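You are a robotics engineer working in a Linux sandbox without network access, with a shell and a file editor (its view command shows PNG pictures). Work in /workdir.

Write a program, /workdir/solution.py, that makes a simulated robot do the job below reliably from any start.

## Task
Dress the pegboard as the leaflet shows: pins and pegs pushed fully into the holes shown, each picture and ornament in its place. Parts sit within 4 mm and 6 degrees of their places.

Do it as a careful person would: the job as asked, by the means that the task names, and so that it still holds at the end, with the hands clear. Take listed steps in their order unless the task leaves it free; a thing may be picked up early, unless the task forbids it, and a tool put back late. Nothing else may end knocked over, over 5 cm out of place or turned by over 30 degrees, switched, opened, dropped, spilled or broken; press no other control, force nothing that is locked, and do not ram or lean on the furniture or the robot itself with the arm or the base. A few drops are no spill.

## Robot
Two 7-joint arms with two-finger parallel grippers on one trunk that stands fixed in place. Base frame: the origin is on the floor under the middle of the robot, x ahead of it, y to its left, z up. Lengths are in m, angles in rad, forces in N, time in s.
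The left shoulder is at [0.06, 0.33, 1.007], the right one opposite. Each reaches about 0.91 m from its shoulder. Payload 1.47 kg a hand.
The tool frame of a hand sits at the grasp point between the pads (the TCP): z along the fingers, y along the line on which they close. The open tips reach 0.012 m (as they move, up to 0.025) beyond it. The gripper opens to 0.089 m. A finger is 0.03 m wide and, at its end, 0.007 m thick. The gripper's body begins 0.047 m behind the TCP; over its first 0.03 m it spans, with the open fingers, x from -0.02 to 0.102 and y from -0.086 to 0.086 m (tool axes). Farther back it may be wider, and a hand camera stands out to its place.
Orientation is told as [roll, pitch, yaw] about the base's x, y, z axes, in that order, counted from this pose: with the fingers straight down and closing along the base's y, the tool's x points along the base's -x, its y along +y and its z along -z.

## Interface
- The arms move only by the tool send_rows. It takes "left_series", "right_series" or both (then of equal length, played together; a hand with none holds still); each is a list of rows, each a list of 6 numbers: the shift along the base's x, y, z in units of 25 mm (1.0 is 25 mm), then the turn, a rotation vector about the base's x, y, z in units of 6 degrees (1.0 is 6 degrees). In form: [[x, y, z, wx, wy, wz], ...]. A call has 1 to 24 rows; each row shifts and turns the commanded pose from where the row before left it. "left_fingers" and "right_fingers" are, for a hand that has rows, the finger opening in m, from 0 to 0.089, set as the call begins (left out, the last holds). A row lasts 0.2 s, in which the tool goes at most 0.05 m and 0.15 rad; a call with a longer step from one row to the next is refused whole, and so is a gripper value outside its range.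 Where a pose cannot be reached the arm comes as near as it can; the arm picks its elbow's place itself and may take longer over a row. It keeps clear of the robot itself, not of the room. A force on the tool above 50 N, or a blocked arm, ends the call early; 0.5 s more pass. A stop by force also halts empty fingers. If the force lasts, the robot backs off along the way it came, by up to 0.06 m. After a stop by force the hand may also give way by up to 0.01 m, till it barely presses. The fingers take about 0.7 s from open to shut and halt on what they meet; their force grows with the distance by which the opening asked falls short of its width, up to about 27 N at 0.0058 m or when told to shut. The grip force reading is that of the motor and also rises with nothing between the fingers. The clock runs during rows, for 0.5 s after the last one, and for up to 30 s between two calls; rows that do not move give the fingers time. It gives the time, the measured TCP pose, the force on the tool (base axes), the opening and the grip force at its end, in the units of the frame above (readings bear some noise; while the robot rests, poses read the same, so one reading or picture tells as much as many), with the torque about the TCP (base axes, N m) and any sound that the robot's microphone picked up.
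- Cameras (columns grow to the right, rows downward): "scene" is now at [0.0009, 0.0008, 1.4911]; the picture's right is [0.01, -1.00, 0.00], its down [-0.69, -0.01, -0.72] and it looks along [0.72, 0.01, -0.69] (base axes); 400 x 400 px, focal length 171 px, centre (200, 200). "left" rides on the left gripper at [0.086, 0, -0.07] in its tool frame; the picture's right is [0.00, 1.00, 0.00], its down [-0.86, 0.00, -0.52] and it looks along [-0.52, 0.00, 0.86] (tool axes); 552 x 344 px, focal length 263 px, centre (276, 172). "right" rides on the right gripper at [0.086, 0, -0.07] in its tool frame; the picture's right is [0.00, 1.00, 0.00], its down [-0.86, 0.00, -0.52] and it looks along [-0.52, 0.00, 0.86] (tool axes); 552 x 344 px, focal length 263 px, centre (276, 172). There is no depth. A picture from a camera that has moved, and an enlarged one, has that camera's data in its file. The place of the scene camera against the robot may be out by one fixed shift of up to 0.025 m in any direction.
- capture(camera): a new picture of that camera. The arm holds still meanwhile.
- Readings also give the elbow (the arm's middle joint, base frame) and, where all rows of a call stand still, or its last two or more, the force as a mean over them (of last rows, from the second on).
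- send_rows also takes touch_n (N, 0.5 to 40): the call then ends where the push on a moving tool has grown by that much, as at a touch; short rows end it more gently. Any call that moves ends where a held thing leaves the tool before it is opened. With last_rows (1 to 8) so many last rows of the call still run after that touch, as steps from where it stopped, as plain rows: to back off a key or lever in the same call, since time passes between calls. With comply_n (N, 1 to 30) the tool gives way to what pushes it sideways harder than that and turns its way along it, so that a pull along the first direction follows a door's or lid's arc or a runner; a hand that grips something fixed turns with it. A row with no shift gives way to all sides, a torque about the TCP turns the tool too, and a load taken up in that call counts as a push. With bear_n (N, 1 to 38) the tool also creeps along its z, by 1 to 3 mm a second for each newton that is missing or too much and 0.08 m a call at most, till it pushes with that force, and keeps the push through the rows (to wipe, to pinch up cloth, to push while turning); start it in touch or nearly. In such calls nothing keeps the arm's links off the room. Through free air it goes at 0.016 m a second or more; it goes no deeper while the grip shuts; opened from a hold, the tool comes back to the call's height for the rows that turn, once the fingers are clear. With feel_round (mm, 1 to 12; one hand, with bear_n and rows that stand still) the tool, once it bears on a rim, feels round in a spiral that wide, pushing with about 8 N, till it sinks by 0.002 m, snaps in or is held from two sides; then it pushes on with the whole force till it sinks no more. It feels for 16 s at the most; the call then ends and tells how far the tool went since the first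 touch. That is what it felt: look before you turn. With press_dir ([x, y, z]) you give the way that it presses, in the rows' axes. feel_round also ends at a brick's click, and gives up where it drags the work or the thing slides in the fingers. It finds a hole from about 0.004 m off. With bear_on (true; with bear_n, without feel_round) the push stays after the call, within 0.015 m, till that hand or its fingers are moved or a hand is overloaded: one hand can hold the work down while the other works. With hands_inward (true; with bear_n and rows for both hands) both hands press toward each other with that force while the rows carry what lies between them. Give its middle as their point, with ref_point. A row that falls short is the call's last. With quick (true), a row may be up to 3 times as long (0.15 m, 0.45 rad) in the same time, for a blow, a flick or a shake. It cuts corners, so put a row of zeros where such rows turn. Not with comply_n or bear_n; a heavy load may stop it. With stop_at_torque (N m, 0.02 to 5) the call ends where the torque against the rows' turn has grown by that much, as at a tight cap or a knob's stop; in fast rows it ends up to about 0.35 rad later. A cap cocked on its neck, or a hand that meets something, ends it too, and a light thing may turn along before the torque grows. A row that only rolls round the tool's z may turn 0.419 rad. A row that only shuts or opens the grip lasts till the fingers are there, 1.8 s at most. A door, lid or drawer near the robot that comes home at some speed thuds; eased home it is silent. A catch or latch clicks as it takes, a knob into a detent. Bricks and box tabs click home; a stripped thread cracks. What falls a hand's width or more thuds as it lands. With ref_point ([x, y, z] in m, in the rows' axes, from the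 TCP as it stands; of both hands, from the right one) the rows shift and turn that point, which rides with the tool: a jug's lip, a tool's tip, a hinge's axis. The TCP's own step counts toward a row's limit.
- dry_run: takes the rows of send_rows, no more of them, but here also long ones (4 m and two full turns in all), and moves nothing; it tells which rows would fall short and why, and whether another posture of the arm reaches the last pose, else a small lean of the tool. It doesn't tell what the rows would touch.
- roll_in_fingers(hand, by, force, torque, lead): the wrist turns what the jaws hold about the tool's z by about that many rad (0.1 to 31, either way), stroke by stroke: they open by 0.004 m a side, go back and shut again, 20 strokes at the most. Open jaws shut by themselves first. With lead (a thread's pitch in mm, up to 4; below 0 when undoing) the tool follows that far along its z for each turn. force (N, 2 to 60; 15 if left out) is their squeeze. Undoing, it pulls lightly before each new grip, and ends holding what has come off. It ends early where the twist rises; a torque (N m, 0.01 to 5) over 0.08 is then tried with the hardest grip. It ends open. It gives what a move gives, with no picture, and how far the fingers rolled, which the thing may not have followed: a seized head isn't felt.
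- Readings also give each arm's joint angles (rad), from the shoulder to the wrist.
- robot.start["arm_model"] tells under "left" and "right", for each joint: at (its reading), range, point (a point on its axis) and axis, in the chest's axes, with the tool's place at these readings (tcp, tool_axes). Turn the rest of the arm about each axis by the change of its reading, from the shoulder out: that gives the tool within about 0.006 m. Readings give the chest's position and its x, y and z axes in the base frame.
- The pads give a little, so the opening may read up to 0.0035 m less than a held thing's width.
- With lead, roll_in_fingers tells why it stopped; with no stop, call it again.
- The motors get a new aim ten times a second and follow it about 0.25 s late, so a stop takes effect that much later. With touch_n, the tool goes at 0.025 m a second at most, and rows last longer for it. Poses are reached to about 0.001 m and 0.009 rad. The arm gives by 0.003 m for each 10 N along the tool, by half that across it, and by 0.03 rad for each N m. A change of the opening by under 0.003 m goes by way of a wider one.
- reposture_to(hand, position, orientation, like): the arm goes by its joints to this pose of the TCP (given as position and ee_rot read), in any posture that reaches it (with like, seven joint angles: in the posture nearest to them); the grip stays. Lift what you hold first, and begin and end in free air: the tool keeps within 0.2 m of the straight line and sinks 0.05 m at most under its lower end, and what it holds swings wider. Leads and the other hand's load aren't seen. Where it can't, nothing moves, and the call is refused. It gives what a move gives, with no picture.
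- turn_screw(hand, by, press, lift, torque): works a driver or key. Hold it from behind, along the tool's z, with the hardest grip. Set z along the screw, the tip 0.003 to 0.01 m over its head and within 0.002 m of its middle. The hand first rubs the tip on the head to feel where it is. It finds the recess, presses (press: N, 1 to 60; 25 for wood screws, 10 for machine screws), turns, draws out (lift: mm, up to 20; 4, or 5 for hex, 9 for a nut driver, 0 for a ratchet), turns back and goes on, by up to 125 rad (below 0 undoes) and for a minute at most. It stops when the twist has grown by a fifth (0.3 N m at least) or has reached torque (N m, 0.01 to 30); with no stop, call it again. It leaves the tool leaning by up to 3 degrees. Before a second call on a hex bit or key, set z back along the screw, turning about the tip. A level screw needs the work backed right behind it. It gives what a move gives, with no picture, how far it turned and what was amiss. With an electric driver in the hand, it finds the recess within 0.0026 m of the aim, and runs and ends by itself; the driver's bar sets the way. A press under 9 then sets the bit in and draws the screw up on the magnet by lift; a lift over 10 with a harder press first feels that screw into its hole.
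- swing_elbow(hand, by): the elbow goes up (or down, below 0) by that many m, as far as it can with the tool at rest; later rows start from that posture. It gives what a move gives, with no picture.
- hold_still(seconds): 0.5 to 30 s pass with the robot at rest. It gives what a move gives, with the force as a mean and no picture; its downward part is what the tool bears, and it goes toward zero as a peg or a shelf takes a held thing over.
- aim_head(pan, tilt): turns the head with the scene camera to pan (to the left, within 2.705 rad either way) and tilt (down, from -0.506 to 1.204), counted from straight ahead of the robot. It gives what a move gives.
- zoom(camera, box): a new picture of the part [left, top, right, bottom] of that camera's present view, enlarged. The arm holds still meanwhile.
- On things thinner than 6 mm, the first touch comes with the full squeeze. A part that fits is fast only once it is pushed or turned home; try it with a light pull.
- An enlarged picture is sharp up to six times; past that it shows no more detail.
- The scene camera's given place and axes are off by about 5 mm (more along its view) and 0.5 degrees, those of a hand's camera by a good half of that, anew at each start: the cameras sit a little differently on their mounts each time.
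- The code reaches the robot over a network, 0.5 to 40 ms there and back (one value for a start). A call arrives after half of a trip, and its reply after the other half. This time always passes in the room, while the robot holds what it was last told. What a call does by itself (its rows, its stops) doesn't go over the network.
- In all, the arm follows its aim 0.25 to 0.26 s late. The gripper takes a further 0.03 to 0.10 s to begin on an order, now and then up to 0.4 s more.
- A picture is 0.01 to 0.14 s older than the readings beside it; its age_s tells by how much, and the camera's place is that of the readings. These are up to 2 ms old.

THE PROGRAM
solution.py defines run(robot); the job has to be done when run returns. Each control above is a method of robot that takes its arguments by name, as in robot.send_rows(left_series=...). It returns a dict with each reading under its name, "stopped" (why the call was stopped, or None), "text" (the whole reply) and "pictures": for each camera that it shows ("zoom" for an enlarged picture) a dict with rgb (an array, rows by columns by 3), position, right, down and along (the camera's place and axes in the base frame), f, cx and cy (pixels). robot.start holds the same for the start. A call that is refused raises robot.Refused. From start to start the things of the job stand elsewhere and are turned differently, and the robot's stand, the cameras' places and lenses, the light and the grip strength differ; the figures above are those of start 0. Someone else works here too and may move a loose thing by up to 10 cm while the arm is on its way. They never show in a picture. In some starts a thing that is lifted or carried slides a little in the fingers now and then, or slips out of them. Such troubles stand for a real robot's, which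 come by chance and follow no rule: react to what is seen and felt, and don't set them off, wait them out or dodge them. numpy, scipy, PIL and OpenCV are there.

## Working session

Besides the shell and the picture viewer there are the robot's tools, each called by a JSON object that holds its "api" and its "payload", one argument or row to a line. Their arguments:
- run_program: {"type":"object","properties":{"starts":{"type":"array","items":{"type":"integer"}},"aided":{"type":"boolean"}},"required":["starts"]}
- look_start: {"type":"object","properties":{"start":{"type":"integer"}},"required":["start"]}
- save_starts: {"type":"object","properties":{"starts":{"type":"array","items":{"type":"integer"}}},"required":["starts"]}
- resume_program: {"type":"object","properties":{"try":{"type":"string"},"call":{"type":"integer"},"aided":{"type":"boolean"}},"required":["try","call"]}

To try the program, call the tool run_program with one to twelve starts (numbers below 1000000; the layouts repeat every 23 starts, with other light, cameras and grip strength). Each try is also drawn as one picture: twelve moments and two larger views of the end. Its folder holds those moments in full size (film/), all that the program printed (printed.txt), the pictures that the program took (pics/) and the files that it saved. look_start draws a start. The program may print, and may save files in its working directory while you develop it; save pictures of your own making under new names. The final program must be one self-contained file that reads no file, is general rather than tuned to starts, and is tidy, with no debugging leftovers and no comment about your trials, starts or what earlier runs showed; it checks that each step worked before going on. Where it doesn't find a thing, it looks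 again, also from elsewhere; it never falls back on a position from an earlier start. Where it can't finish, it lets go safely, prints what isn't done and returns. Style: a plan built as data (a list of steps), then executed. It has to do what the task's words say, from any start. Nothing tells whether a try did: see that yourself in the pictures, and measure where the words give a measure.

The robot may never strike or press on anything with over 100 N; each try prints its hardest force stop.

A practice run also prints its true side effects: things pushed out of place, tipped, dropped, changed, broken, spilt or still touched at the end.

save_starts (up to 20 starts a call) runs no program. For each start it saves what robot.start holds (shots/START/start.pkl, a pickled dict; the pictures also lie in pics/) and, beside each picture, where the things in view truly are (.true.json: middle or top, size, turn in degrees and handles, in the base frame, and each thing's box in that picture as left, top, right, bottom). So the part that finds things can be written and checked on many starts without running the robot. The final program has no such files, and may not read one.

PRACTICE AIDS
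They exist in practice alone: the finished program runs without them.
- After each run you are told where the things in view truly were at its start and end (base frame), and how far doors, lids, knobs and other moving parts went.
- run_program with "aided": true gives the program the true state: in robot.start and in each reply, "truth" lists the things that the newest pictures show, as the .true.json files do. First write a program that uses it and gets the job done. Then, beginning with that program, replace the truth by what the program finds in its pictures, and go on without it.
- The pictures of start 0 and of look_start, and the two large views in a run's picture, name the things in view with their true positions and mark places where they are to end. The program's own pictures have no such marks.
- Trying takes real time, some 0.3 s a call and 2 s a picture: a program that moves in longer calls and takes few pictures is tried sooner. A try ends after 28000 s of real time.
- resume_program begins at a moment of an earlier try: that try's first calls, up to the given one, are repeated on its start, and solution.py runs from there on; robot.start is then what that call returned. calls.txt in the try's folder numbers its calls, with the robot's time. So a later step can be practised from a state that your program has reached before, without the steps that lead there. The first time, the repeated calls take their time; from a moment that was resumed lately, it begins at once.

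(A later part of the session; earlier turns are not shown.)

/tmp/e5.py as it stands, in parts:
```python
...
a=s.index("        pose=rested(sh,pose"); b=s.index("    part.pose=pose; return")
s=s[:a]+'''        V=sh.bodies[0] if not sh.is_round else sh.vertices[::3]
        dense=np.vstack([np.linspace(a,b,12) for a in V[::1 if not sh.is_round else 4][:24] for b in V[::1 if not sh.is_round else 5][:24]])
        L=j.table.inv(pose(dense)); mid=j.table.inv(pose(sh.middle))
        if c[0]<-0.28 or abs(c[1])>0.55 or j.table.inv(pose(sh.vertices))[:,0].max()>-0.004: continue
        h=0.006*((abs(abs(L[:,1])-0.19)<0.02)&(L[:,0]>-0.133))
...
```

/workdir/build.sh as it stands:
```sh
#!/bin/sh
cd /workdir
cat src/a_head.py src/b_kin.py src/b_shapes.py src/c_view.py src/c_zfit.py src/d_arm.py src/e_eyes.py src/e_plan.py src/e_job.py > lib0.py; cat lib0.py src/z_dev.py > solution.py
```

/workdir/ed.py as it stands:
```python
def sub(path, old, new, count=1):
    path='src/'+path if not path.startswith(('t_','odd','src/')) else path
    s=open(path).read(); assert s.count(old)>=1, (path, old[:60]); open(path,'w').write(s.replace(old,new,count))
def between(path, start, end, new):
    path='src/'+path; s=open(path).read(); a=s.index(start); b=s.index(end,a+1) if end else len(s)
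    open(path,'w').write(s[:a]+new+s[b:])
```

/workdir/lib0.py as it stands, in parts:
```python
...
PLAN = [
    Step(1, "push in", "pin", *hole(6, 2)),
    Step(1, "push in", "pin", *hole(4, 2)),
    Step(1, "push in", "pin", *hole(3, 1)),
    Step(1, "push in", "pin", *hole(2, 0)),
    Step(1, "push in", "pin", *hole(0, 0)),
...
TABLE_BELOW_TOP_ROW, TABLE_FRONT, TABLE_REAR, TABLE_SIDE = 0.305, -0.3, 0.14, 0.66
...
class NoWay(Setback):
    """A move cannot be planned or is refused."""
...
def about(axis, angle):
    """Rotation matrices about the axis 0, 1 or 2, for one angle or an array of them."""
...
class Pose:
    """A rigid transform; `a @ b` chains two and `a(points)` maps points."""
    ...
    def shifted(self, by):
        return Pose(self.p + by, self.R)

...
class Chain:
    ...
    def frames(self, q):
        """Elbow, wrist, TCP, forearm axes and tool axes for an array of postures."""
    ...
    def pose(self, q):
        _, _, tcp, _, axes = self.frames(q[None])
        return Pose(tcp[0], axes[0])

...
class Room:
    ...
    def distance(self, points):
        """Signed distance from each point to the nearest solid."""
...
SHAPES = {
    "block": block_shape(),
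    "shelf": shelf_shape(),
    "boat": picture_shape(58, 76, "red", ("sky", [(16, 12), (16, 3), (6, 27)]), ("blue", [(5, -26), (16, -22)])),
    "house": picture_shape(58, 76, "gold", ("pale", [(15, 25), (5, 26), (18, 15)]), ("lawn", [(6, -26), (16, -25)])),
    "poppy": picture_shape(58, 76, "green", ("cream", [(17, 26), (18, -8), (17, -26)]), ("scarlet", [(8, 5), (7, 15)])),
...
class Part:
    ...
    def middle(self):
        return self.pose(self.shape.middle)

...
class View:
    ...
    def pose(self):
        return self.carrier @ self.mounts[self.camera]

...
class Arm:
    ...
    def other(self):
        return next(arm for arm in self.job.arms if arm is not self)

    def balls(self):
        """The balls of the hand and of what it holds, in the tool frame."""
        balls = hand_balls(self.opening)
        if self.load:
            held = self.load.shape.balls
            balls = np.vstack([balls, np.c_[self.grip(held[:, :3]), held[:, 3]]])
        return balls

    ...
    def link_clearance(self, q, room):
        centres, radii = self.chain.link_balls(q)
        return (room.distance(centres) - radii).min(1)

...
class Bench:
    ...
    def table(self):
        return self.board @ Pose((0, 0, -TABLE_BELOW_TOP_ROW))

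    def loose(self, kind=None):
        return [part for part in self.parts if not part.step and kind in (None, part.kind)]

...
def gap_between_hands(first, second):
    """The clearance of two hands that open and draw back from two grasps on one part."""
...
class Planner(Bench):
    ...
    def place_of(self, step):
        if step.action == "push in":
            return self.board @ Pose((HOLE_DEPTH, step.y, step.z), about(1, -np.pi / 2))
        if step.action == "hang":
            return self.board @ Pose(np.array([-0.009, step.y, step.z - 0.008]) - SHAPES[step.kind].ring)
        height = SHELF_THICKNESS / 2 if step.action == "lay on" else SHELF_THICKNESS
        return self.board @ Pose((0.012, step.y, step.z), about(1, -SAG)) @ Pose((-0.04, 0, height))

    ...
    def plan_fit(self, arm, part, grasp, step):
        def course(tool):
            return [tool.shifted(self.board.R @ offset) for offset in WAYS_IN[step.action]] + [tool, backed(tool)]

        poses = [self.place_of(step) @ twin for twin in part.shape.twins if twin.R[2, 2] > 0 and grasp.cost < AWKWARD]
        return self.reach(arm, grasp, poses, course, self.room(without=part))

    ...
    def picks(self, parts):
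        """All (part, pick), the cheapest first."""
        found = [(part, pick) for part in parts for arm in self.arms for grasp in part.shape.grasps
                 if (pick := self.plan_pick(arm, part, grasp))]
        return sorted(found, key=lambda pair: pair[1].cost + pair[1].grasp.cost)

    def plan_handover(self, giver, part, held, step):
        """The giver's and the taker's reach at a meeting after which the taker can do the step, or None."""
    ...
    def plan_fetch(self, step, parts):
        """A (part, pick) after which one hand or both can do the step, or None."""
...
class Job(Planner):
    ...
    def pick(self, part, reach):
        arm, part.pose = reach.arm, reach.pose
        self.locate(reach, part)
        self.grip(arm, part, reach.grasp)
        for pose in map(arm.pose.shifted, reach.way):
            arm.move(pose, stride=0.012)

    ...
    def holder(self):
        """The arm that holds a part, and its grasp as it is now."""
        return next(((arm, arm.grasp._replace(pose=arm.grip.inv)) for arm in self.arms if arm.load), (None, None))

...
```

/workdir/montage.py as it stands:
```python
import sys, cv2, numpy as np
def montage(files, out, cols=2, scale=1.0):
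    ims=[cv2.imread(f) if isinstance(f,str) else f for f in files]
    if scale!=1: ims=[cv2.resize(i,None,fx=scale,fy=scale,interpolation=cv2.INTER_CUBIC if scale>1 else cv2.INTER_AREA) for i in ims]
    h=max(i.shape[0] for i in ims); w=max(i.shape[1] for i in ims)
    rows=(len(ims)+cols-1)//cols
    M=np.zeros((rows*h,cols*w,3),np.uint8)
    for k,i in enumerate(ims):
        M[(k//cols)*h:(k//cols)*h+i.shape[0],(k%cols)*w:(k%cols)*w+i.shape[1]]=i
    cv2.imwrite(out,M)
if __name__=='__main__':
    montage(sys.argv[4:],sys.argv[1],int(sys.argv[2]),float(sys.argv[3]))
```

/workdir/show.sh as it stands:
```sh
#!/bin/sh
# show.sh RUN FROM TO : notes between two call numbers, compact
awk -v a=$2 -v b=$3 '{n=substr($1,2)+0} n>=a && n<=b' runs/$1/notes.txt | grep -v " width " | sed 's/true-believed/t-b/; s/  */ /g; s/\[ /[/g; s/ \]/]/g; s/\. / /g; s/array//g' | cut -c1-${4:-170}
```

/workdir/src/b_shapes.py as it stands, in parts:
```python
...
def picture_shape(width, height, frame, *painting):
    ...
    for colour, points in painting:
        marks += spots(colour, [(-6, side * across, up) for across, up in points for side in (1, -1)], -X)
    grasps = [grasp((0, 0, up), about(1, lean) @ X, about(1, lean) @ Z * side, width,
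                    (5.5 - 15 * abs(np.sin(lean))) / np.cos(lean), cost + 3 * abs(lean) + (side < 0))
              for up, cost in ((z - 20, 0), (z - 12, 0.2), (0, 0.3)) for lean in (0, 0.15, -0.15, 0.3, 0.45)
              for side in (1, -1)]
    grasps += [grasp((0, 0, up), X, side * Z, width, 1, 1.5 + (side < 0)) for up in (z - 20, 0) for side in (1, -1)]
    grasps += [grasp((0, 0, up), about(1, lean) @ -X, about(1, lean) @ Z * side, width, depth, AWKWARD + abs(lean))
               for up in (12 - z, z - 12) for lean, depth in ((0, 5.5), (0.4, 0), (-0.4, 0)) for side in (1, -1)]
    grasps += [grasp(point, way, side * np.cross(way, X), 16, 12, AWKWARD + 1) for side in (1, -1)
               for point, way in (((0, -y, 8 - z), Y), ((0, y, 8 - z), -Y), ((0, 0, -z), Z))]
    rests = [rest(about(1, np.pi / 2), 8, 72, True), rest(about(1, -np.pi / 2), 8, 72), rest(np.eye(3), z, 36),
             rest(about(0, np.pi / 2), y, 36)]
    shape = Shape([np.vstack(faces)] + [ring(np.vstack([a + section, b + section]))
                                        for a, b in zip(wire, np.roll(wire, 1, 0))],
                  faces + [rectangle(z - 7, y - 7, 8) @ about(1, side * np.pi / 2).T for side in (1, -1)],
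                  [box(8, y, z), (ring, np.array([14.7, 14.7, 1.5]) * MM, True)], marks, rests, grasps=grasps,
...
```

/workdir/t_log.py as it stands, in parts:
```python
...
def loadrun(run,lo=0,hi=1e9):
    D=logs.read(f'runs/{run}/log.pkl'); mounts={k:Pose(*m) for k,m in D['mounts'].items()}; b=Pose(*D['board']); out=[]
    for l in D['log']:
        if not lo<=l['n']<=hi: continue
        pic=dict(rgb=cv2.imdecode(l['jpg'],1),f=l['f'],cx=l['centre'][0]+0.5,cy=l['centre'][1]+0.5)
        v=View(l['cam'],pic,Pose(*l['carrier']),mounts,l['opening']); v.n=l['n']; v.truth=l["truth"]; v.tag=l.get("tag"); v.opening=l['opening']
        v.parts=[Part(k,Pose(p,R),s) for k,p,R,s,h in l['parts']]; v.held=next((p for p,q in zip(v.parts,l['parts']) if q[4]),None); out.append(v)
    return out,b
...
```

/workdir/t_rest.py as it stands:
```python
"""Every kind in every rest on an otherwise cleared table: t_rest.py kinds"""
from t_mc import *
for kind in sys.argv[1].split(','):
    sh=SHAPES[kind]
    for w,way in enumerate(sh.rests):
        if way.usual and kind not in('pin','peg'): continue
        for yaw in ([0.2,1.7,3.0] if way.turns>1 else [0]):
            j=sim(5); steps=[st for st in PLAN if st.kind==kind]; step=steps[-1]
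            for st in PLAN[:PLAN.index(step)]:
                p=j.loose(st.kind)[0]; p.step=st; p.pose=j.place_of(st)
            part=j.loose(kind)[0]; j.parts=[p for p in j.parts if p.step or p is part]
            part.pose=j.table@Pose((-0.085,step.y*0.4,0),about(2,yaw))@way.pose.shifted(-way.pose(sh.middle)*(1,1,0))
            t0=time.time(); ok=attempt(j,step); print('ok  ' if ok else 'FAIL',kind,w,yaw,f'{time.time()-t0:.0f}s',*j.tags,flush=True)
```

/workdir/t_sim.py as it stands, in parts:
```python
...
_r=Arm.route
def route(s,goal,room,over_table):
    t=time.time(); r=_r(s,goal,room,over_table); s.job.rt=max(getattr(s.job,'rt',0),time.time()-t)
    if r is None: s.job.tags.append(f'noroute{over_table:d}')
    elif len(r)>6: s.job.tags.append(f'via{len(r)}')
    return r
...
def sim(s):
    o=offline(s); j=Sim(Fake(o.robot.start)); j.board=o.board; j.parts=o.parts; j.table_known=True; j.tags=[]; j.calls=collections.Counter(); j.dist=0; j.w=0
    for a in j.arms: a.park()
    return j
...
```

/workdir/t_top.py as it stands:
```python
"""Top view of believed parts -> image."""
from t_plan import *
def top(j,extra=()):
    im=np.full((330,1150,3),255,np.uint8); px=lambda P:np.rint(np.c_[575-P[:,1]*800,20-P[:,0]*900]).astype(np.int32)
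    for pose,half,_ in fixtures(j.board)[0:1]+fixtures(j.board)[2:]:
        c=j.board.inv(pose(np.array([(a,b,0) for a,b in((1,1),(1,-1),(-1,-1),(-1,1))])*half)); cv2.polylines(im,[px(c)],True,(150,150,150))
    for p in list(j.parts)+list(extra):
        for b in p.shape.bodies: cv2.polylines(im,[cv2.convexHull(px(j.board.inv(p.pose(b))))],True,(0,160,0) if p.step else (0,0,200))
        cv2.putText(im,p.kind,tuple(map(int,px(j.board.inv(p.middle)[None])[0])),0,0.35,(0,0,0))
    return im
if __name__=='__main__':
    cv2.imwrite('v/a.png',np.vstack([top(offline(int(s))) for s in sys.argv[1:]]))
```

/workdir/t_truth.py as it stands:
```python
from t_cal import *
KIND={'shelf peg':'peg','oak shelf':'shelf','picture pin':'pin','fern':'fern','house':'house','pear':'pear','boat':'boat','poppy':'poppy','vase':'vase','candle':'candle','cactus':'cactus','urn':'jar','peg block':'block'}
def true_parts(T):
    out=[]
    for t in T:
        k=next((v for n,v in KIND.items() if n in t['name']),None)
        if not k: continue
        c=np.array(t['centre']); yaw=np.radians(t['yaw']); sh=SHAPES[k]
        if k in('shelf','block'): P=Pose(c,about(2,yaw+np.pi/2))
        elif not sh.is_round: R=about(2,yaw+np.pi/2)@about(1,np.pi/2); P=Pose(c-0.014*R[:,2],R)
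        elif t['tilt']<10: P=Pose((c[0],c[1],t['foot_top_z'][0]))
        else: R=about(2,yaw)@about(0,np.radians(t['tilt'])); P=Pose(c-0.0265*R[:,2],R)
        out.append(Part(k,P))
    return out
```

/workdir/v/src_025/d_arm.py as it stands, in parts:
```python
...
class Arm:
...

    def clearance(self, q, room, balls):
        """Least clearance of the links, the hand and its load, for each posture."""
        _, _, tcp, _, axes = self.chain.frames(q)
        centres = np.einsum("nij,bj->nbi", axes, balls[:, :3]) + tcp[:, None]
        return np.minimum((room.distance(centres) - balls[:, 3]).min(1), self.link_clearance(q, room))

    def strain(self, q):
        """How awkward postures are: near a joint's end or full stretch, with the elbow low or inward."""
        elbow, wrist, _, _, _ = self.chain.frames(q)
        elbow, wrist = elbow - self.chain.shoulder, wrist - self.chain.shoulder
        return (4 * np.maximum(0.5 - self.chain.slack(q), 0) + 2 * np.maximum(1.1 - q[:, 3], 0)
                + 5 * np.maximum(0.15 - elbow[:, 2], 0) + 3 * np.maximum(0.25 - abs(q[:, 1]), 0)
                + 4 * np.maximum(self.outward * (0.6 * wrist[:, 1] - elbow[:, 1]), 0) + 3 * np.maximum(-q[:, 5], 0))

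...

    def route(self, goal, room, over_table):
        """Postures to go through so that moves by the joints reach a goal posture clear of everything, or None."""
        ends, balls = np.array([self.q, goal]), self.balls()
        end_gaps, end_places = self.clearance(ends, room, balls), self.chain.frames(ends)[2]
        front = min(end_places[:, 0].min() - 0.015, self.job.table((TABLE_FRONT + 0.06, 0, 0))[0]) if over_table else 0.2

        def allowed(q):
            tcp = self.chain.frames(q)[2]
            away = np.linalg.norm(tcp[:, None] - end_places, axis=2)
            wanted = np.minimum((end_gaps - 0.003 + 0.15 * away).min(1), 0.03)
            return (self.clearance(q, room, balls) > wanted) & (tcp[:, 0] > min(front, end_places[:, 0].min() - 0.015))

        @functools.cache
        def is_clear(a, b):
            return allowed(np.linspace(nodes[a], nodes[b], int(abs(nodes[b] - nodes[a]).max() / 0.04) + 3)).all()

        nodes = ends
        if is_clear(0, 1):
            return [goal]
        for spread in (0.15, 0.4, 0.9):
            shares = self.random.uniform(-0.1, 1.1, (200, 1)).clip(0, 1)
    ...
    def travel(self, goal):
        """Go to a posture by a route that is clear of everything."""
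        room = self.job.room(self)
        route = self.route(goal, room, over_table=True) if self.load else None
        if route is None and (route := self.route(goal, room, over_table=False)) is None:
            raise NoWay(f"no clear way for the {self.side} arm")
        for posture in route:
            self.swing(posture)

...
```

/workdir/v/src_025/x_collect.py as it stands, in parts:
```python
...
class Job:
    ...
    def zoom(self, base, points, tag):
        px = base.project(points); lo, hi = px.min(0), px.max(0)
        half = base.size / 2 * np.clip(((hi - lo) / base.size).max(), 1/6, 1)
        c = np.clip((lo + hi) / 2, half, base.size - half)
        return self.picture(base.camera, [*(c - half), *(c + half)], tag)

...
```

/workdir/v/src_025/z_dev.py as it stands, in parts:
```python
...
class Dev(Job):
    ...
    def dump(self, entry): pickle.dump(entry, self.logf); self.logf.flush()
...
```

```bash
cd /workdir && cat > t_q.py <<'E'
from t_mc import *
kind=sys.argv[1]; sh=SHAPES[kind]; way=sh.rests[1]; yaw=0.2
j=sim(5); steps=[st for st in PLAN if st.kind==kind]; step=steps[-1]
for st in PLAN[:PLAN.index(step)]:
    p=j.loose(st.kind)[0]; p.step=st; p.pose=j.place_of(st)
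part=j.loose(kind)[0]; j.parts=[p for p in j.parts if p.step or p is part]
part.pose=j.table@Pose((-0.085 if len(sys.argv)<3 else float(sys.argv[2]),step.y*0.4,0),about(2,yaw))@way.pose.shifted(-way.pose(sh.middle)*(1,1,0))
print(j.board.p)
def d(g): return f'c{g.cost:.1f} p{g.pose.p*1000} z{g.pose.R[:,2]} x{g.pose.R[:,0]}'
fits=[(g,[a.side for a in j.arms if j.plan_fit(a,part,g,step)]) for g in sh.grasps]; fits=[(g,s) for g,s in fits if s]
print(len(fits),'fits')
for _,k in j.picks([part]):
    gaps=[(gap_between_hands(k.grasp,g),i) for i,(g,s) in enumerate(fits) if k.arm.other.side in s]
    print(k.arm.side,d(k.grasp),round(k.cost,1),'best gap',round(max(gaps)[0]*1000,1),d(fits[max(gaps)[1]][0]))
E
OMP_NUM_THREADS=1 python t_q.py pear; OMP_NUM_THREADS=1 python t_q.py pear -0.17
```

```text
[0.8  0.13 1.05]
34 fits
left c3.4 p[20.93  0.   21.85] z[-0.92  0.   -0.39] x[-0.39  0.    0.92] 0.4 best gap -1.0 c2.5 p[-21.72   0.     0.  ] z[1. 0. 0.] x[-0. -0. -1.]
left c3.4 p[20.93  0.   -4.15] z[-0.92  0.   -0.39] x[-0.39  0.    0.92] 0.4 best gap 2.4 c2.5 p[-21.48   0.    23.38] z[ 0.9   0.   -0.43] x[-0.43 -0.   -0.9 ]
left c3.4 p[20.93  0.   21.85] z[-0.92  0.   -0.39] x[ 0.39 -0.   -0.92] 0.6 best gap -1.0 c2.5 p[-21.72   0.     0.  ] z[1. 0. 0.] x[-0. -0. -1.]
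left c3.0 p[17.22  0.   13.  ] z[-1.  0.  0.] x[0. 0. 1.] 1.2 best gap -2.2 c2.4 p[-21.48   0.    15.38] z[ 0.9   0.   -0.43] x[-0.43 -0.   -0.9 ]
right c3.4 p[20.93  0.   21.85] z[-0.92  0.   -0.39] x[ 0.39 -0.   -0.92] 1.3 best gap -1.0 c2.5 p[-21.72   0.     0.  ] z[1. 0. 0.] x[-0. -0. -1.]
right c3.4 p[20.93  0.   21.85] z[-0.92  0.   -0.39] x[-0.39  0.    0.92] 1.4 best gap -1.0 c2.5 p[-21.72   0.     0.  ] z[1. 0. 0.] x[-0. -0. -1.]
[0.8  0.13 1.05]
34 fits
left c3.0 p[17.22  0.   13.  ] z[-1.  0.  0.] x[0. 0. 1.] 0.5 best gap -2.2 c2.4 p[-21.48   0.    15.38] z[ 0.9   0.   -0.43] x[-0.43 -0.   -0.9 ]
left c3.0 p[ 17.22   0.   -13.  ] z[-1.  0.  0.] x[0. 0. 1.] 0.5 best gap 2.1 c2.5 p[-21.48   0.    23.38] z[ 0.9   0.   -0.43] x[-0.43 -0.   -0.9 ]
left c3.0 p[17.22  0.   13.  ] z[-1.  0.  0.] x[-0. -0. -1.] 0.7 best gap -2.2 c2.4 p[-21.48   0.    15.38] z[ 0.9   0.   -0.43] x[-0.43 -0.   -0.9 ]
left c3.0 p[ 17.22   0.   -13.  ] z[-1.  0.  0.] x[-0. -0. -1.] 0.7 best gap 2.1 c2.5 p[-21.48   0.    23.38] z[ 0.9   0.   -0.43] x[-0.43 -0.   -0.9 ]
left c3.4 p[20.93  0.   21.85] z[-0.92  0.   -0.39] x[-0.39  0.    0.92] 0.3 best gap -1.0 c2.5 p[-21.72   0.     0.  ] z[1. 0. 0.] x[-0. -0. -1.]
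left c3.4 p[20.93  0.   -4.15] z[-0.92  0.   -0.39] x[-0.39  0.    0.92] 0.3 best gap 2.4 c2.5 p[-21.48   0.    23.38] z[ 0.9   0.   -0.43] x[-0.43 -0.   -0.9 ]
right c3.4 p[20.93  0.   21.85] z[-0.92  0.   -0.39] x[-0.39  0.    0.92] 0.4 best gap -1.0 c2.5 p[-21.72   0.     0.  ] z[1. 0. 0.] x[-0. -0. -1.]
right c3.4 p[20.93  0.   -4.15] z[-0.92  0.   -0.39] x[-0.39  0.    0.92] 0.4 best gap 2.4 c2.5 p[-21.48   0.    23.38] z[ 0.9   0.   -0.43] x[-0.43 -0.   -0.9 ]
right c3.4 p[20.93  0.   21.85] z[-0.92  0.   -0.39] x[ 0.39 -0.   -0.92] 0.6 best gap -1.0 c2.5 p[-21.72   0.     0.  ] z[1. 0. 0.] x[-0. -0. -1.]
left c3.4 p[20.93  0.   -4.15] z[-0.92  0.   -0.39] x[ 0.39 -0.   -0.92] 0.6 best gap 2.4 c2.5 p[-21.48   0.    23.38] z[ 0.9   0.   -0.43] x[-0.43 -0.   -0.9 ]
right c3.4 p[20.93  0.   -4.15] z[-0.92  0.   -0.39] x[ 0.39 -0.   -0.92] 0.6 best gap 2.4 c2.5 p[-21.48   0.    23.38] z[ 0.9   0.   -0.43] x[-0.43 -0.   -0.9 ]
left c3.4 p[20.93  0.   21.85] z[-0.92  0.   -0.39] x[ 0.39 -0.   -0.92] 0.6 best gap -1.0 c2.5 p[-21.72   0.     0.  ] z[1. 0. 0.] x[-0. -0. -1.]
```

```bash
cd /workdir && python - <<'E'
from ed import *
sub('b_shapes.py','for up in (12 - z, z - 12) for lean','for up in (max(4 - z, -26), z - 12) for lean')
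E
./build.sh; (OMP_NUM_THREADS=1 timeout 560 python t_rest.py pear > v/s1.txt 2>&1 & OMP_NUM_THREADS=1 timeout 560 python t_rest.py house,boat,candle,cactus > v/s2.txt 2>&1; wait); cat v/s1.txt v/s2.txt
```

```text
ok   pear 1 0.2 3s MEET:pear
ok   pear 1 1.7 2s MEET:pear
ok   pear 1 3.0 3s MEET:pear
ok   pear 2 0.2 0s
ok   pear 2 1.7 8s DRAG:pear
FAIL pear 2 3.0 63s [no way to take a pear to its place]
ok   pear 3 0.2 2s MEET:pear
ok   pear 3 1.7 2s MEET:pear
ok   pear 3 3.0 2s MEET:pear
ok   house 1 0.2 11s SHIFT:house MEET:house
ok   house 1 1.7 14s SHIFT:house MEET:house
ok   house 1 3.0 13s SHIFT:house MEET:house
ok   house 2 0.2 1s
FAIL house 2 1.7 101s [no way to take a house to its place]
ok   house 2 3.0 4s MEET:house
ok   house 3 0.2 8s SHIFT:house MEET:house
ok   house 3 1.7 9s SHIFT:house MEET:house
ok   house 3 3.0 9s SHIFT:house MEET:house
ok   boat 1 0.2 3s MEET:boat
ok   boat 1 1.7 3s MEET:boat
ok   boat 1 3.0 3s MEET:boat
ok   boat 2 0.2 1s
ok   boat 2 1.7 2s MEET:boat
ok   boat 2 3.0 3s MEET:boat
ok   boat 3 0.2 3s MEET:boat
ok   boat 3 1.7 3s MEET:boat
ok   boat 3 3.0 8s DRAG:boat MEET:boat
ok   candle 1 0.2 13s MEET:candle
ok   candle 1 1.7 8s MEET:candle
ok   candle 1 3.0 1s
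ok   cactus 1 0.2 1s
ok   cactus 1 1.7 2s
ok   cactus 1 3.0 0s
```

```bash
cd /workdir && ls runs/025_start28 | head; wc runs/025_start28/calls.txt; sed -n 526,538p runs/025_start28/calls.txt | cut -c1-420; ./show.sh 025_start28 515 545 230
```

```text
calls.txt
film
film.png
log.pkl
notes.txt
pics
printed.txt
solution.py
 2197  8788 50755 runs/025_start28/calls.txt
526 1088.6 s send_rows
527 1090.7 s send_rows
528 1091.8 s send_rows
529 1093.0 s send_rows
530 1094.1 s send_rows
531 1096.0 s send_rows
532 1098.2 s send_rows
533 1101.0 s reposture_to
534 1102.7 s send_rows
535 1104.2 s reposture_to
536 1106.3 s reposture_to
537 1110.7 s reposture_to
538 1110.8 s zoom
[516 1068s] SEEK block 0.73 z [-0 -0 1.] no truth
[516 1068s] SURVEY missing {}
[516 1068s] PLAN pin 0.0 -0.07 | left cost 2.0+1.4 open 32 z[0.2 -0 -1.] x[-1 0 -0.2]
[523 1085s] pick pin [-1 -0.4 0.] share 0.75 t-b [1.2 0.2 -0.1] yaw -83.0 tilt 92
[533 1098s] stop reposture_to stopped (left hand): the arm was blocked (hand on something outside); the commanded pose is now the measured o [0.6767, 0.2134, 0.8192] [0.2603, -0.5301, 1.1068]
[533 1101s] SETBACK the left arm was stopped: stopped (left hand): the arm was blocked (hand on something outside); the commanded pose is now the measured one
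[539 1111s] grip [-0.1 -0 0.] [0 -3.2 0.] 0.8 t-b [0.7 -0.7 -0.3] yaw -75.0 tilt 4
```

```bash
cd /workdir; cat t_plan.py | head -30; python t_log.py 025_start28 515 545
```

```text
from t_truth import *
import types
def offline(s):
    st=pickle.load(open(f'shots/{s}/start.pkl','rb')); j=Job(types.SimpleNamespace(start=st))
    V,b,T=load(s); j.board=b; j.parts=true_parts(T)
    cache=f'v/parts{s}.pkl'
    if not os.path.exists(cache):
        import t_sur
        views,b,TP=t_sur.views_of(s); S=Survey(views,b,[])
        for kind in SHAPES:
            for n in range(STOCK[kind]):
                c,p=S.find(kind)
                if c>0.25: S.add(p)
        pickle.dump([(p.kind,p.pose.p,p.pose.R) for p in S.known],open(cache,'wb'))
    j.parts=[Part(k,Pose(p,R)) for k,p,R in pickle.load(open(cache,'rb'))]
    j.parts=[p for p in j.parts if abs(p.middle[1])<0.62]
    j.table_known=True
    return j
if __name__=='__main__':
  for s in map(int,sys.argv[1:]):
    j=offline(s); line=[]; t0=time.time()
    todo=list(PLAN); deferred=set()
    while todo:
        step=todo.pop(0); tag=''; t1=time.time()
        for _ in range(2):
            parts=j.loose(step.kind); plan=j.plan_fetch(step,parts)
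            if plan: break
            if step not in deferred and any(t.stage==step.stage and t not in deferred for t in todo): plan='defer'; break
            if sh:=j.plan_shift(step,parts): sh[0].pose=sh[2].pose; tag+='SHIFT+'
            elif sh:=j.plan_drag(step,parts): sh[0].pose=sh[0].pose.shifted(sh[2]); tag+=f'DRAG{(sh[2]*1000).round()}+'
515l 516r 523l 538l 539r
```

```bash
cd /workdir && ls shots | tr '\n' ' '; cat > t_q.py <<'E'
from t_sim import *
from t_log import loadrun
np.set_printoptions(precision=3,suppress=True,linewidth=200)
V,b=loadrun('025_start28',515,545); v=next(v for v in V if v.n==523); v2=next(v for v in V if v.n==538)
j=sim(5); j.board=b; j.parts=v.parts
for p in j.parts:
    if p.step: p.step=min(PLAN,key=lambda s:np.linalg.norm(j.place_of(s).p-p.pose.p))
step=PLAN[2]; part,pick=j.plan_fetch(step,j.loose('pin')); arm=pick.arm; print(arm.side,part.middle,pick.q,(pick.pose@pick.grasp.pose).R[:,2], 'hover logged',v.carrier.p,v.carrier.R[:,2])
j.pick(part,pick); print('lifted',arm.pose.p,arm.q)
arm,grasp=j.holder(); fit=j.plan_fit(arm,part,grasp,step); print('fit',fit and fit.q)
if not fit: fit=j.plan_handover(arm,part,grasp,step)[0]; print('give',fit.q)
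room=j.room(arm); route=arm.route(fit.q,room,True); print(np.array(route))
q0=arm.q
for g in route[:2]:
    Q=np.linspace(q0,g,12); _,_,tcp,_,ax=arm.chain.frames(Q); B=arm.balls()
    for q,t,a in zip(Q,tcp,ax):
        d=room.distance(B[:,:3]@a.T+t)-B[:,3]; print(t,a[:,2],a[:,0],d.argmin(),round(d.min()*1000,1),round(arm.link_clearance(q[None],room)[0]*1000))
    q0=g
print('538',v2.carrier.p,v2.carrier.R[:,2],v2.carrier.R[:,0])
E
OMP_NUM_THREADS=1 python t_q.py
```

```text
0 1 10 11 2 3 4 5 6 7 8 9 left [0.77  0.206 0.748] [-0.374  0.987  0.882  1.327 -0.879  1.034 -2.533] [ 0.174 -0.002 -0.985] hover logged [0.738 0.207 0.829] [ 0.175 -0.002 -0.985]
lifted [0.747 0.206 0.83 ] [-0.344  1.016  0.874  1.259 -0.876  1.058 -2.555]
fit [-0.35   1.032  0.391  1.399  1.665  1.555  2.372]
[[-0.592  0.98   0.687  1.324  0.465  1.372 -0.067]
 [-0.35   1.032  0.391  1.399  1.665  1.555  2.372]]
[0.747 0.206 0.83 ] [ 0.174 -0.002 -0.985] [-0.985  0.01  -0.174] 52 7.1 50
[0.731 0.214 0.821] [ 0.088 -0.059 -0.994] [-0.954 -0.292 -0.067] 48 19.3 50
[0.715 0.22  0.815] [ 0.008 -0.125 -0.992] [-0.827 -0.559  0.064] 54 25.3 50
[0.701 0.223 0.811] [-0.063 -0.2   -0.978] [-0.615 -0.764  0.196] 54 17.7 50
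[0.687 0.225 0.81 ] [-0.125 -0.281 -0.952] [-0.34  -0.889  0.307] 54 16.4 50
[0.675 0.225 0.811] [-0.176 -0.367 -0.914] [-0.032 -0.925  0.378] 54 17.4 50
[0.665 0.224 0.816] [-0.214 -0.455 -0.864] [ 0.277 -0.877  0.393] 53 21.6 50
[0.657 0.223 0.823] [-0.239 -0.544 -0.804] [ 0.556 -0.756  0.346] 54 32.9 50
[0.652 0.222 0.833] [-0.251 -0.631 -0.734] [ 0.776 -0.584  0.237] 52 42.7 50
[0.649 0.221 0.845] [-0.248 -0.713 -0.656] [ 0.919 -0.388  0.074] 49 35.2 50
[0.649 0.222 0.86 ] [-0.232 -0.789 -0.569] [ 0.973 -0.194 -0.127] 49 31.9 50
[0.651 0.224 0.876] [-0.203 -0.856 -0.476] [ 0.937 -0.03  -0.347] 49 34.9 50
[0.651 0.224 0.876] [-0.203 -0.856 -0.476] [ 0.937 -0.03  -0.347] 49 34.9 50
[0.651 0.207 0.884] [-0.197 -0.898 -0.393] [ 0.824  0.065 -0.563] 49 45.2 50
[0.653 0.192 0.892] [-0.184 -0.934 -0.308] [ 0.649  0.12  -0.752] 49 59.9 50
[0.656 0.179 0.902] [-0.163 -0.961 -0.222] [ 0.425  0.135 -0.895] 49 68.2 50
[0.661 0.168 0.911] [-0.135 -0.981 -0.137] [ 0.172  0.113 -0.979] 49 59.8 50
[0.667 0.159 0.92 ] [-0.1   -0.994 -0.053] [-0.092  0.063 -0.994] 49 58.2 50
[0.674 0.153 0.929] [-0.06  -0.998  0.028] [-0.346 -0.006 -0.938] 49 65.3 50
[0.683 0.148 0.938] [-0.014 -0.994  0.106] [-0.573 -0.079 -0.816] 48 66.8 50
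[0.693 0.145 0.947] [ 0.037 -0.983  0.18 ] [-0.758 -0.145 -0.636] 48 59.0 50
[0.704 0.144 0.954] [ 0.092 -0.964  0.25 ] [-0.889 -0.193 -0.415] 48 51.9 50
[0.715 0.146 0.961] [ 0.149 -0.937  0.315] [-0.963 -0.211 -0.17 ] 52 40.6 50
[0.727 0.15  0.967] [ 0.209 -0.903  0.374] [-0.978 -0.193  0.08 ] 52 26.3 50
538 [0.645 0.031 0.85 ] [ 0.005 -0.978 -0.207] [ 0.    -0.207  0.978]
```

```bash
cd /workdir && ./show.sh 025_start28 380 516 150; cat > t_q.py <<'E'
from t_log import loadrun,np
np.set_printoptions(precision=3,suppress=True,linewidth=200)
V,b=loadrun('025_start28',440,600)
for n in (523,):
    v=next(v for v in V if v.n==n)
    for p in v.parts:
        if np.linalg.norm(p.middle[:2]-(0.677,0.213))<0.2: print(p.kind,p.middle,p.pose.R[:,2],bool(p.step))
for v in V:
    if v.n in (523,538,539): print(v.n,[(t['name'][-8:],np.round(t['centre'],3).tolist()) for t in v.truth if np.linalg.norm(np.array(t['centre'][:2])-(0.677,0.213))<0.17])
E
OMP_NUM_THREADS=1 python t_q.py
```

```text
[384 795s] fit pin -0.195 -0.14 | right cost 0.1+0.3 open 32 z[1 0 -0.2] x[-0.2 0 -1.]
[388 803s] grip [-0.2 0 0.1] [0 -0.4 -0.] 0.85 t-b [-0.1 0.2 -0.2] yaw 90.0 tilt 90
[392 808s] entered off [-15 -0.7 -0.1] F [-0.1 0.9 0.5] w 13.5
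[393 810s] pushed off [-0.5 -0.1 -0.5] F [-1 0.3 -0.2] w 13.5
[395 810s] held 86.7
[399 814s] placed pin [-0.4 -0.4 -0.7] share 0.83 t-b [-0.3 0.3 -0.5] yaw 86.0 tilt 92
[399 814s] PLAN pin -0.065 -0.14 | right cost 1.0+1.5 open 30 z[0 0 -1.] x[1 0.1 0.]
[405 833s] pick pin [-1.6 1.7 0.] share 0.69 t-b [1 -0.1 1.9] yaw -36.0 tilt 80
[414 847s] meet pin -0.065 -0.14 | right cost 1.0+0.2 open 22 z[0 -0 -1.] x[-0 1 -0.] | left cost 0.0+0.5 open 24 z[0 -1 0.] x[0.7 0 0.7]
[421 858s] grip [1.3 -0 -1.7] [-0 8.9 0.] 0.88 t-b [0.6 -0.2 0.6] yaw 37.0 tilt 81
[423 858s] grip [1.3 0 -1.7] [-0 8.8 -0.] 0.89 t-b [0.6 -0.2 0.6] yaw 37.0 tilt 81
[423 858s] meet pin -0.065 -0.14 | right cost 1.0+0.3 open 22 z[0.1 -0.1 -1.] x[-0.5 0.9 -0.2] | left cost 0.0+0.2 open 24 z[0.5 -0.9 0.] x[0.6 0.3 0.
[432 880s] grip [-0.2 -0 0.4] [-0 0.1 -0.] 0.88 t-b [0.4 -0.3 0.1] yaw 27.0 tilt 90
[446 906s] fit pin -0.065 -0.14 | left cost 0.0+0.7 open 31 z[1 -0 -0.] x[0 0.9 0.4]
[450 911s] grip [0.4 0 -0.7] [-0 0 -0.] 0.7 t-b [0.1 -0.2 -0.6] yaw -89.0 tilt 90
[454 916s] entered off [-14.4 0.5 0.3] F [-0.4 -2.5 -1.] w 13.1
[455 918s] pushed off [-0.4 0.3 -0.3] F [-0.9 -2.1 -1.1] w 13.1
[457 918s] held 79.1
[461 922s] placed pin [-0.5 0.7 -0.9] share 0.82 t-b [-0.1 0.2 -0.3] yaw -79.0 tilt 92
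[461 922s] SHIFT shelf 0.0 -0.07 | left cost 0.1+0.6 open 74 z[-0 0 -1.] x[-0.1 -1 -0.]
[466 963s] pick shelf [0.3 0.2 0.] share 0.94 t-b [-0.7 -0.1 0.5] yaw 85.0 tilt 0
[480 988s] grip [-0.2 0 0.2] [0 -0.2 0.] 0.59 t-b [-0 1 1.] yaw -90.0 tilt 0
[516 1068s] SEEK block 0.73 z [-0 -0 1.] no truth
[516 1068s] SURVEY missing {}
[516 1068s] PLAN pin 0.0 -0.07 | left cost 2.0+1.4 open 32 z[0.2 -0 -1.] x[-1 0 -0.2]
pin [0.8   0.196 1.045] [-0.999  0.03  -0.035] True
pin [0.8   0.066 0.904] [-0.999  0.018 -0.044] True
shelf [0.686 0.13  0.749] [0. 0. 1.] False
shelf [0.567 0.066 0.749] [0. 0. 1.] False
house [0.589 0.286 0.748] [ 0.977 -0.215  0.   ] False
poppy [0.58  0.38  0.748] [ 0.993 -0.114  0.   ] False
pear [0.582 0.2   0.748] [ 1.    -0.026  0.   ] False
cactus [0.711 0.399 0.77 ] [0. 0. 1.] False
pin [0.762 0.086 0.748] [-0.784 -0.62   0.035] False
pin [0.77  0.206 0.748] [-0.999  0.01   0.035] False
523 [('ak shelf', [0.686, 0.13, 0.749]), ('iniature', [0.589, 0.286, 0.748]), ('iniature', [0.582, 0.201, 0.748]), ('ture pin', [0.762, 0.086, 0.748]), ('ture pin', [0.77, 0.206, 0.748])]
538 [('ak shelf', [0.686, 0.13, 0.749]), ('iniature', [0.589, 0.286, 0.748]), ('iniature', [0.582, 0.201, 0.748]), ('ture pin', [0.762, 0.086, 0.748])]
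539 [('ak shelf', [0.686, 0.13, 0.749]), ('iniature', [0.589, 0.286, 0.748]), ('iniature', [0.582, 0.201, 0.748]), ('ture pin', [0.762, 0.086, 0.748]), ('ak shelf', [0.686, 0.13, 0.749]), ('iniature', [0.589, 0.286, 0.748]), ('iniature', [0.582, 0.201, 0.748]), ('ture pin', [0.762, 0.086, 0.748])]
```

```bash
cd /workdir && cat > solution.py <<'E'
import numpy as np, pickle
from PIL import Image
def run(robot):
    print(robot.start['text'][:1500])
    pickle.dump({k: v for k, v in robot.start.items() if k != 'pictures'}, open('st.pkl', 'wb'))
    robot.capture(camera='scene'); robot.zoom(camera='scene', box=[60, 60, 240, 240]); robot.capture(camera='left')
E
```

```text
(no output)
```

{"api": "resume_program", "payload": {
  "try": "025_start28",
  "call": 533,
  "aided": true
}}

```text
start 28: the program ran to its end; ended at 1089 s after 3 calls; force stops 0; side effects: none; picture: runs/026_start28/film.png
truly, at the start (base frame, m): black shelf peg middle [0.583, -0.118, 0.794], turned -90.0 degrees; black shelf peg middle [0.583, -0.166, 0.794], turned -90.0 degrees; black shelf peg middle [0.583, -0.214, 0.794], turned -90.0 degrees; black shelf peg middle [0.583, -0.262, 0.794], turned -90.0 degrees; little oak shelf middle [0.568, 0.066, 0.749], turned 93.0 degrees; little oak shelf middle [0.712, 0.165, 0.749], turned 82.0 degrees; brass picture pin middle [0.616, -0.049, 0.766], turned 65.0 degrees; black-framed fern miniature middle [0.647, 0.466, 0.748], turned -91.0 degrees; brass picture pin middle [0.762, -0.232, 0.766], turned 16.0 degrees; gold-framed house miniature middle [0.589, 0.286, 0.748], turned -102.0 degrees; brass picture pin middle [0.656, -0.09, 0.766], turned 76.0 degrees; white-framed pear miniature middle [0.582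, 0.201, 0.748], turned -91.0 degrees; brass picture pin middle [0.709, -0.255, 0.766], turned 177.0 degrees; red-framed boat miniature middle [0.599, 0.589, 0.748], turned -80.0 degrees; brass picture pin middle [0.671, -0.003, 0.766], turned -177.0 degrees; green-framed poppy miniature middle [0.58, 0.38, 0.748], turned -97.0 degrees
truly, at the end (base frame, m): black shelf peg middle [0.583, -0.118, 0.794], turned -90.0 degrees; black shelf peg middle [0.583, -0.166, 0.794], turned -90.0 degrees; black shelf peg middle [0.583, -0.214, 0.794], turned -90.0 degrees; black shelf peg middle [0.583, -0.262, 0.794], turned -90.0 degrees; little oak shelf middle [0.568, 0.066, 0.749], turned 93.0 degrees; little oak shelf middle [0.685, 0.131, 0.749], turned -90.0 degrees; brass picture pin middle [0.689, -0.012, 0.748], turned 95.0 degrees; black-framed fern miniature middle [0.647, 0.466, 0.748], turned -91.0 degrees; brass picture pin middle [0.8, -0.065, 0.904], turned 86.0 degrees; gold-framed house miniature middle [0.589, 0.286, 0.748], turned -102.0 degrees; brass picture pin middle [0.8, 0.196, 1.044], turned -93.0 degrees; white-framed pear miniature middle [0.582, 0.201, 0.748], turned -91.0 degrees; red-framed boat miniature middle [0.599, 0.589, 0.748], turned -80.0 degrees; brass picture pin middle [0.616, 0.11, 0.748], turned -166.0 degrees; green-framed poppy miniature middle [0.58, 0.38, 0.748], turned -97.0 degrees; little blue vase middle [0.756, 0.531, 0.77], turned -82.0 degrees
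clock: 1088.7
left_position: [0.6359, 0.209, 0.83]
left_ee_rot: [0.532, 0.27, 2.133]
left_wrist_force: [0.5, -0.1, 0.3]
left_moment: [0.02, 0.01, -0.01]
left_grip_width: 0.0
left_gripper_force: 20.9
left_joint angles: [-0.426, 0.925, 0.689, 1.325, -0.012, 1.316, -0.963]
left_elbow: [0.311, 0.406, 1.1522]
right_position: [0.26, -0.5301, 1.1071]
right_ee_rot: [0.001, 0.0, -1.569]
right_wrist_force: [-0.2, 0.2, -0.3]
right_moment: [-0.01, 0.0, 0.02]
right_grip_width: 0.0887
right_gripper_force: 0.0
right_joint angles: [0.464, -0.998, -0.644, 2.157, -0.55, 1.831, -1.653]
right_elbow: [-0.1256, -0.4585, 1.1988]
chest position: [0.0002, -0.0001, 1.0069]
chest axes: [[1.0, 0.0, 0.0], [0.0, 1.0, 0.0], [0.0, 0.0, 1.0]]
head pan, tilt: [0.002, 0.649]
```

```bash
cd /workdir && python - <<'E'
from ed import *
between('d_arm.py','    def clearance(self, q, room, balls):','    def strain','''    def clearances(self, q, room, balls):
        """For each posture, the clearance of each ball of the hand and its load, and then of the links."""
        _, _, tcp, _, axes = self.chain.frames(q)
        centres = np.einsum("nij,bj->nbi", axes, balls[:, :3]) + tcp[:, None]
        return np.c_[room.distance(centres) - balls[:, 3], self.link_clearance(q, room)]

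''')
between('d_arm.py','    def route(self','        @functools.cache','''    def route(self, goal, room, careful):
        """Postures to go through so that moves by the joints reach a goal posture clear of everything, or None.

        A careful route has wider margins and keeps a load over the table.
        """
        ends, balls = np.array([self.q, goal]), self.balls()
        end_gaps, end_places = self.clearances(ends, room, balls), self.chain.frames(ends)[2]
        if not careful:
            end_gaps = end_gaps.min(1, keepdims=True)
        front = self.job.table((TABLE_FRONT + 0.06, 0, 0))[0] if careful and self.load else 0.2

        def allowed(q):
            tcp = self.chain.frames(q)[2]
            away = np.linalg.norm(tcp[:, None] - end_places, axis=2)[..., None]
            wanted = np.minimum((end_gaps.clip(max=0.022) - 0.003 + 0.15 * away).min(1), 0.03)
            return (self.clearances(q, room, balls) > wanted).all(1) & (tcp[:, 0] > min(front, end_places[:, 0].min() - 0.015))

''')
between('d_arm.py','        route = self.route(goal, room, over_table=True)','        for posture in route','''        if (route := self.route(goal, room, careful=True)) is None:
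            route = self.route(goal, room, careful=False)
        if route is None:
            raise NoWay(f"no clear way for the {self.side} arm")
''')
sub('t_sim.py','''def route(s,goal,room,over_table):
    t=time.time(); r=_r(s,goal,room,over_table)''','''def route(s,goal,room,careful):
    over_table=careful; t=time.time(); r=_r(s,goal,room,over_table)''')
E
./build.sh; (OMP_NUM_THREADS=1 timeout 560 python t_sim.py 0 1 2 3 4 5 > v/s1.txt 2>&1 & OMP_NUM_THREADS=1 timeout 560 python t_sim.py 7 8 9 10 11 > v/s2.txt 2>&1; wait); cat v/s1.txt v/s2.txt
```

```text
0 23s {'reposture_to': 148, 'send_rows': 246} 179 0.4 MEET:shelf MEET:shelf
1 58s {'reposture_to': 160, 'send_rows': 275} 203 3.1 SHIFT:poppy MEET:shelf DRAG:shelf MEET:shelf noroute1
2 43s {'reposture_to': 162, 'send_rows': 269} 218 0.8 SHIFT:pin MEET:pin via7 MEET:shelf MEET:shelf
3 23s {'reposture_to': 162, 'send_rows': 246} 196 0.3 MEET:shelf MEET:shelf
4 42s {'reposture_to': 164, 'send_rows': 271} 208 0.4 SHIFT:poppy MEET:shelf MEET:shelf SHIFT:jar
5 40s {'reposture_to': 157, 'send_rows': 266} 210 0.2 SHIFT:pin MEET:peg MEET:shelf MEET:shelf
7 45s {'reposture_to': 164, 'send_rows': 280} 215 0.5 SHIFT:poppy MEET:shelf MEET:shelf SHIFT:jar
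8 54s {'reposture_to': 174, 'send_rows': 283} 215 0.4 SHIFT:poppy MEET:shelf MEET:shelf SHIFT:jar
9 42s {'reposture_to': 146, 'send_rows': 239} 204 0.2 MEET:shelf DRAG:shelf MEET:shelf SHIFT:candle
10 27s {'reposture_to': 161, 'send_rows': 261} 192 0.5 MEET:shelf MEET:shelf
11 15s {'reposture_to': 145, 'send_rows': 246} 177 0.1 MEET:shelf MEET:shelf
```

```bash
cd /workdir && ./build.sh && cp -r src v/src_027 && python -c "import solution" && tail -5 solution.py && df -h /workdir | tail -1 && du -sh runs
```

```text
        j.finish()
        j.picture('scene', j.board([[0, -0.24, -0.25], [0, 0.24, 0.04]]))
    except Exception:
        j.say(traceback.format_exc()); print(traceback.format_exc()[-600:])

/dev/vda        252G  3.7G   78G   5% /
2.3G	runs
```

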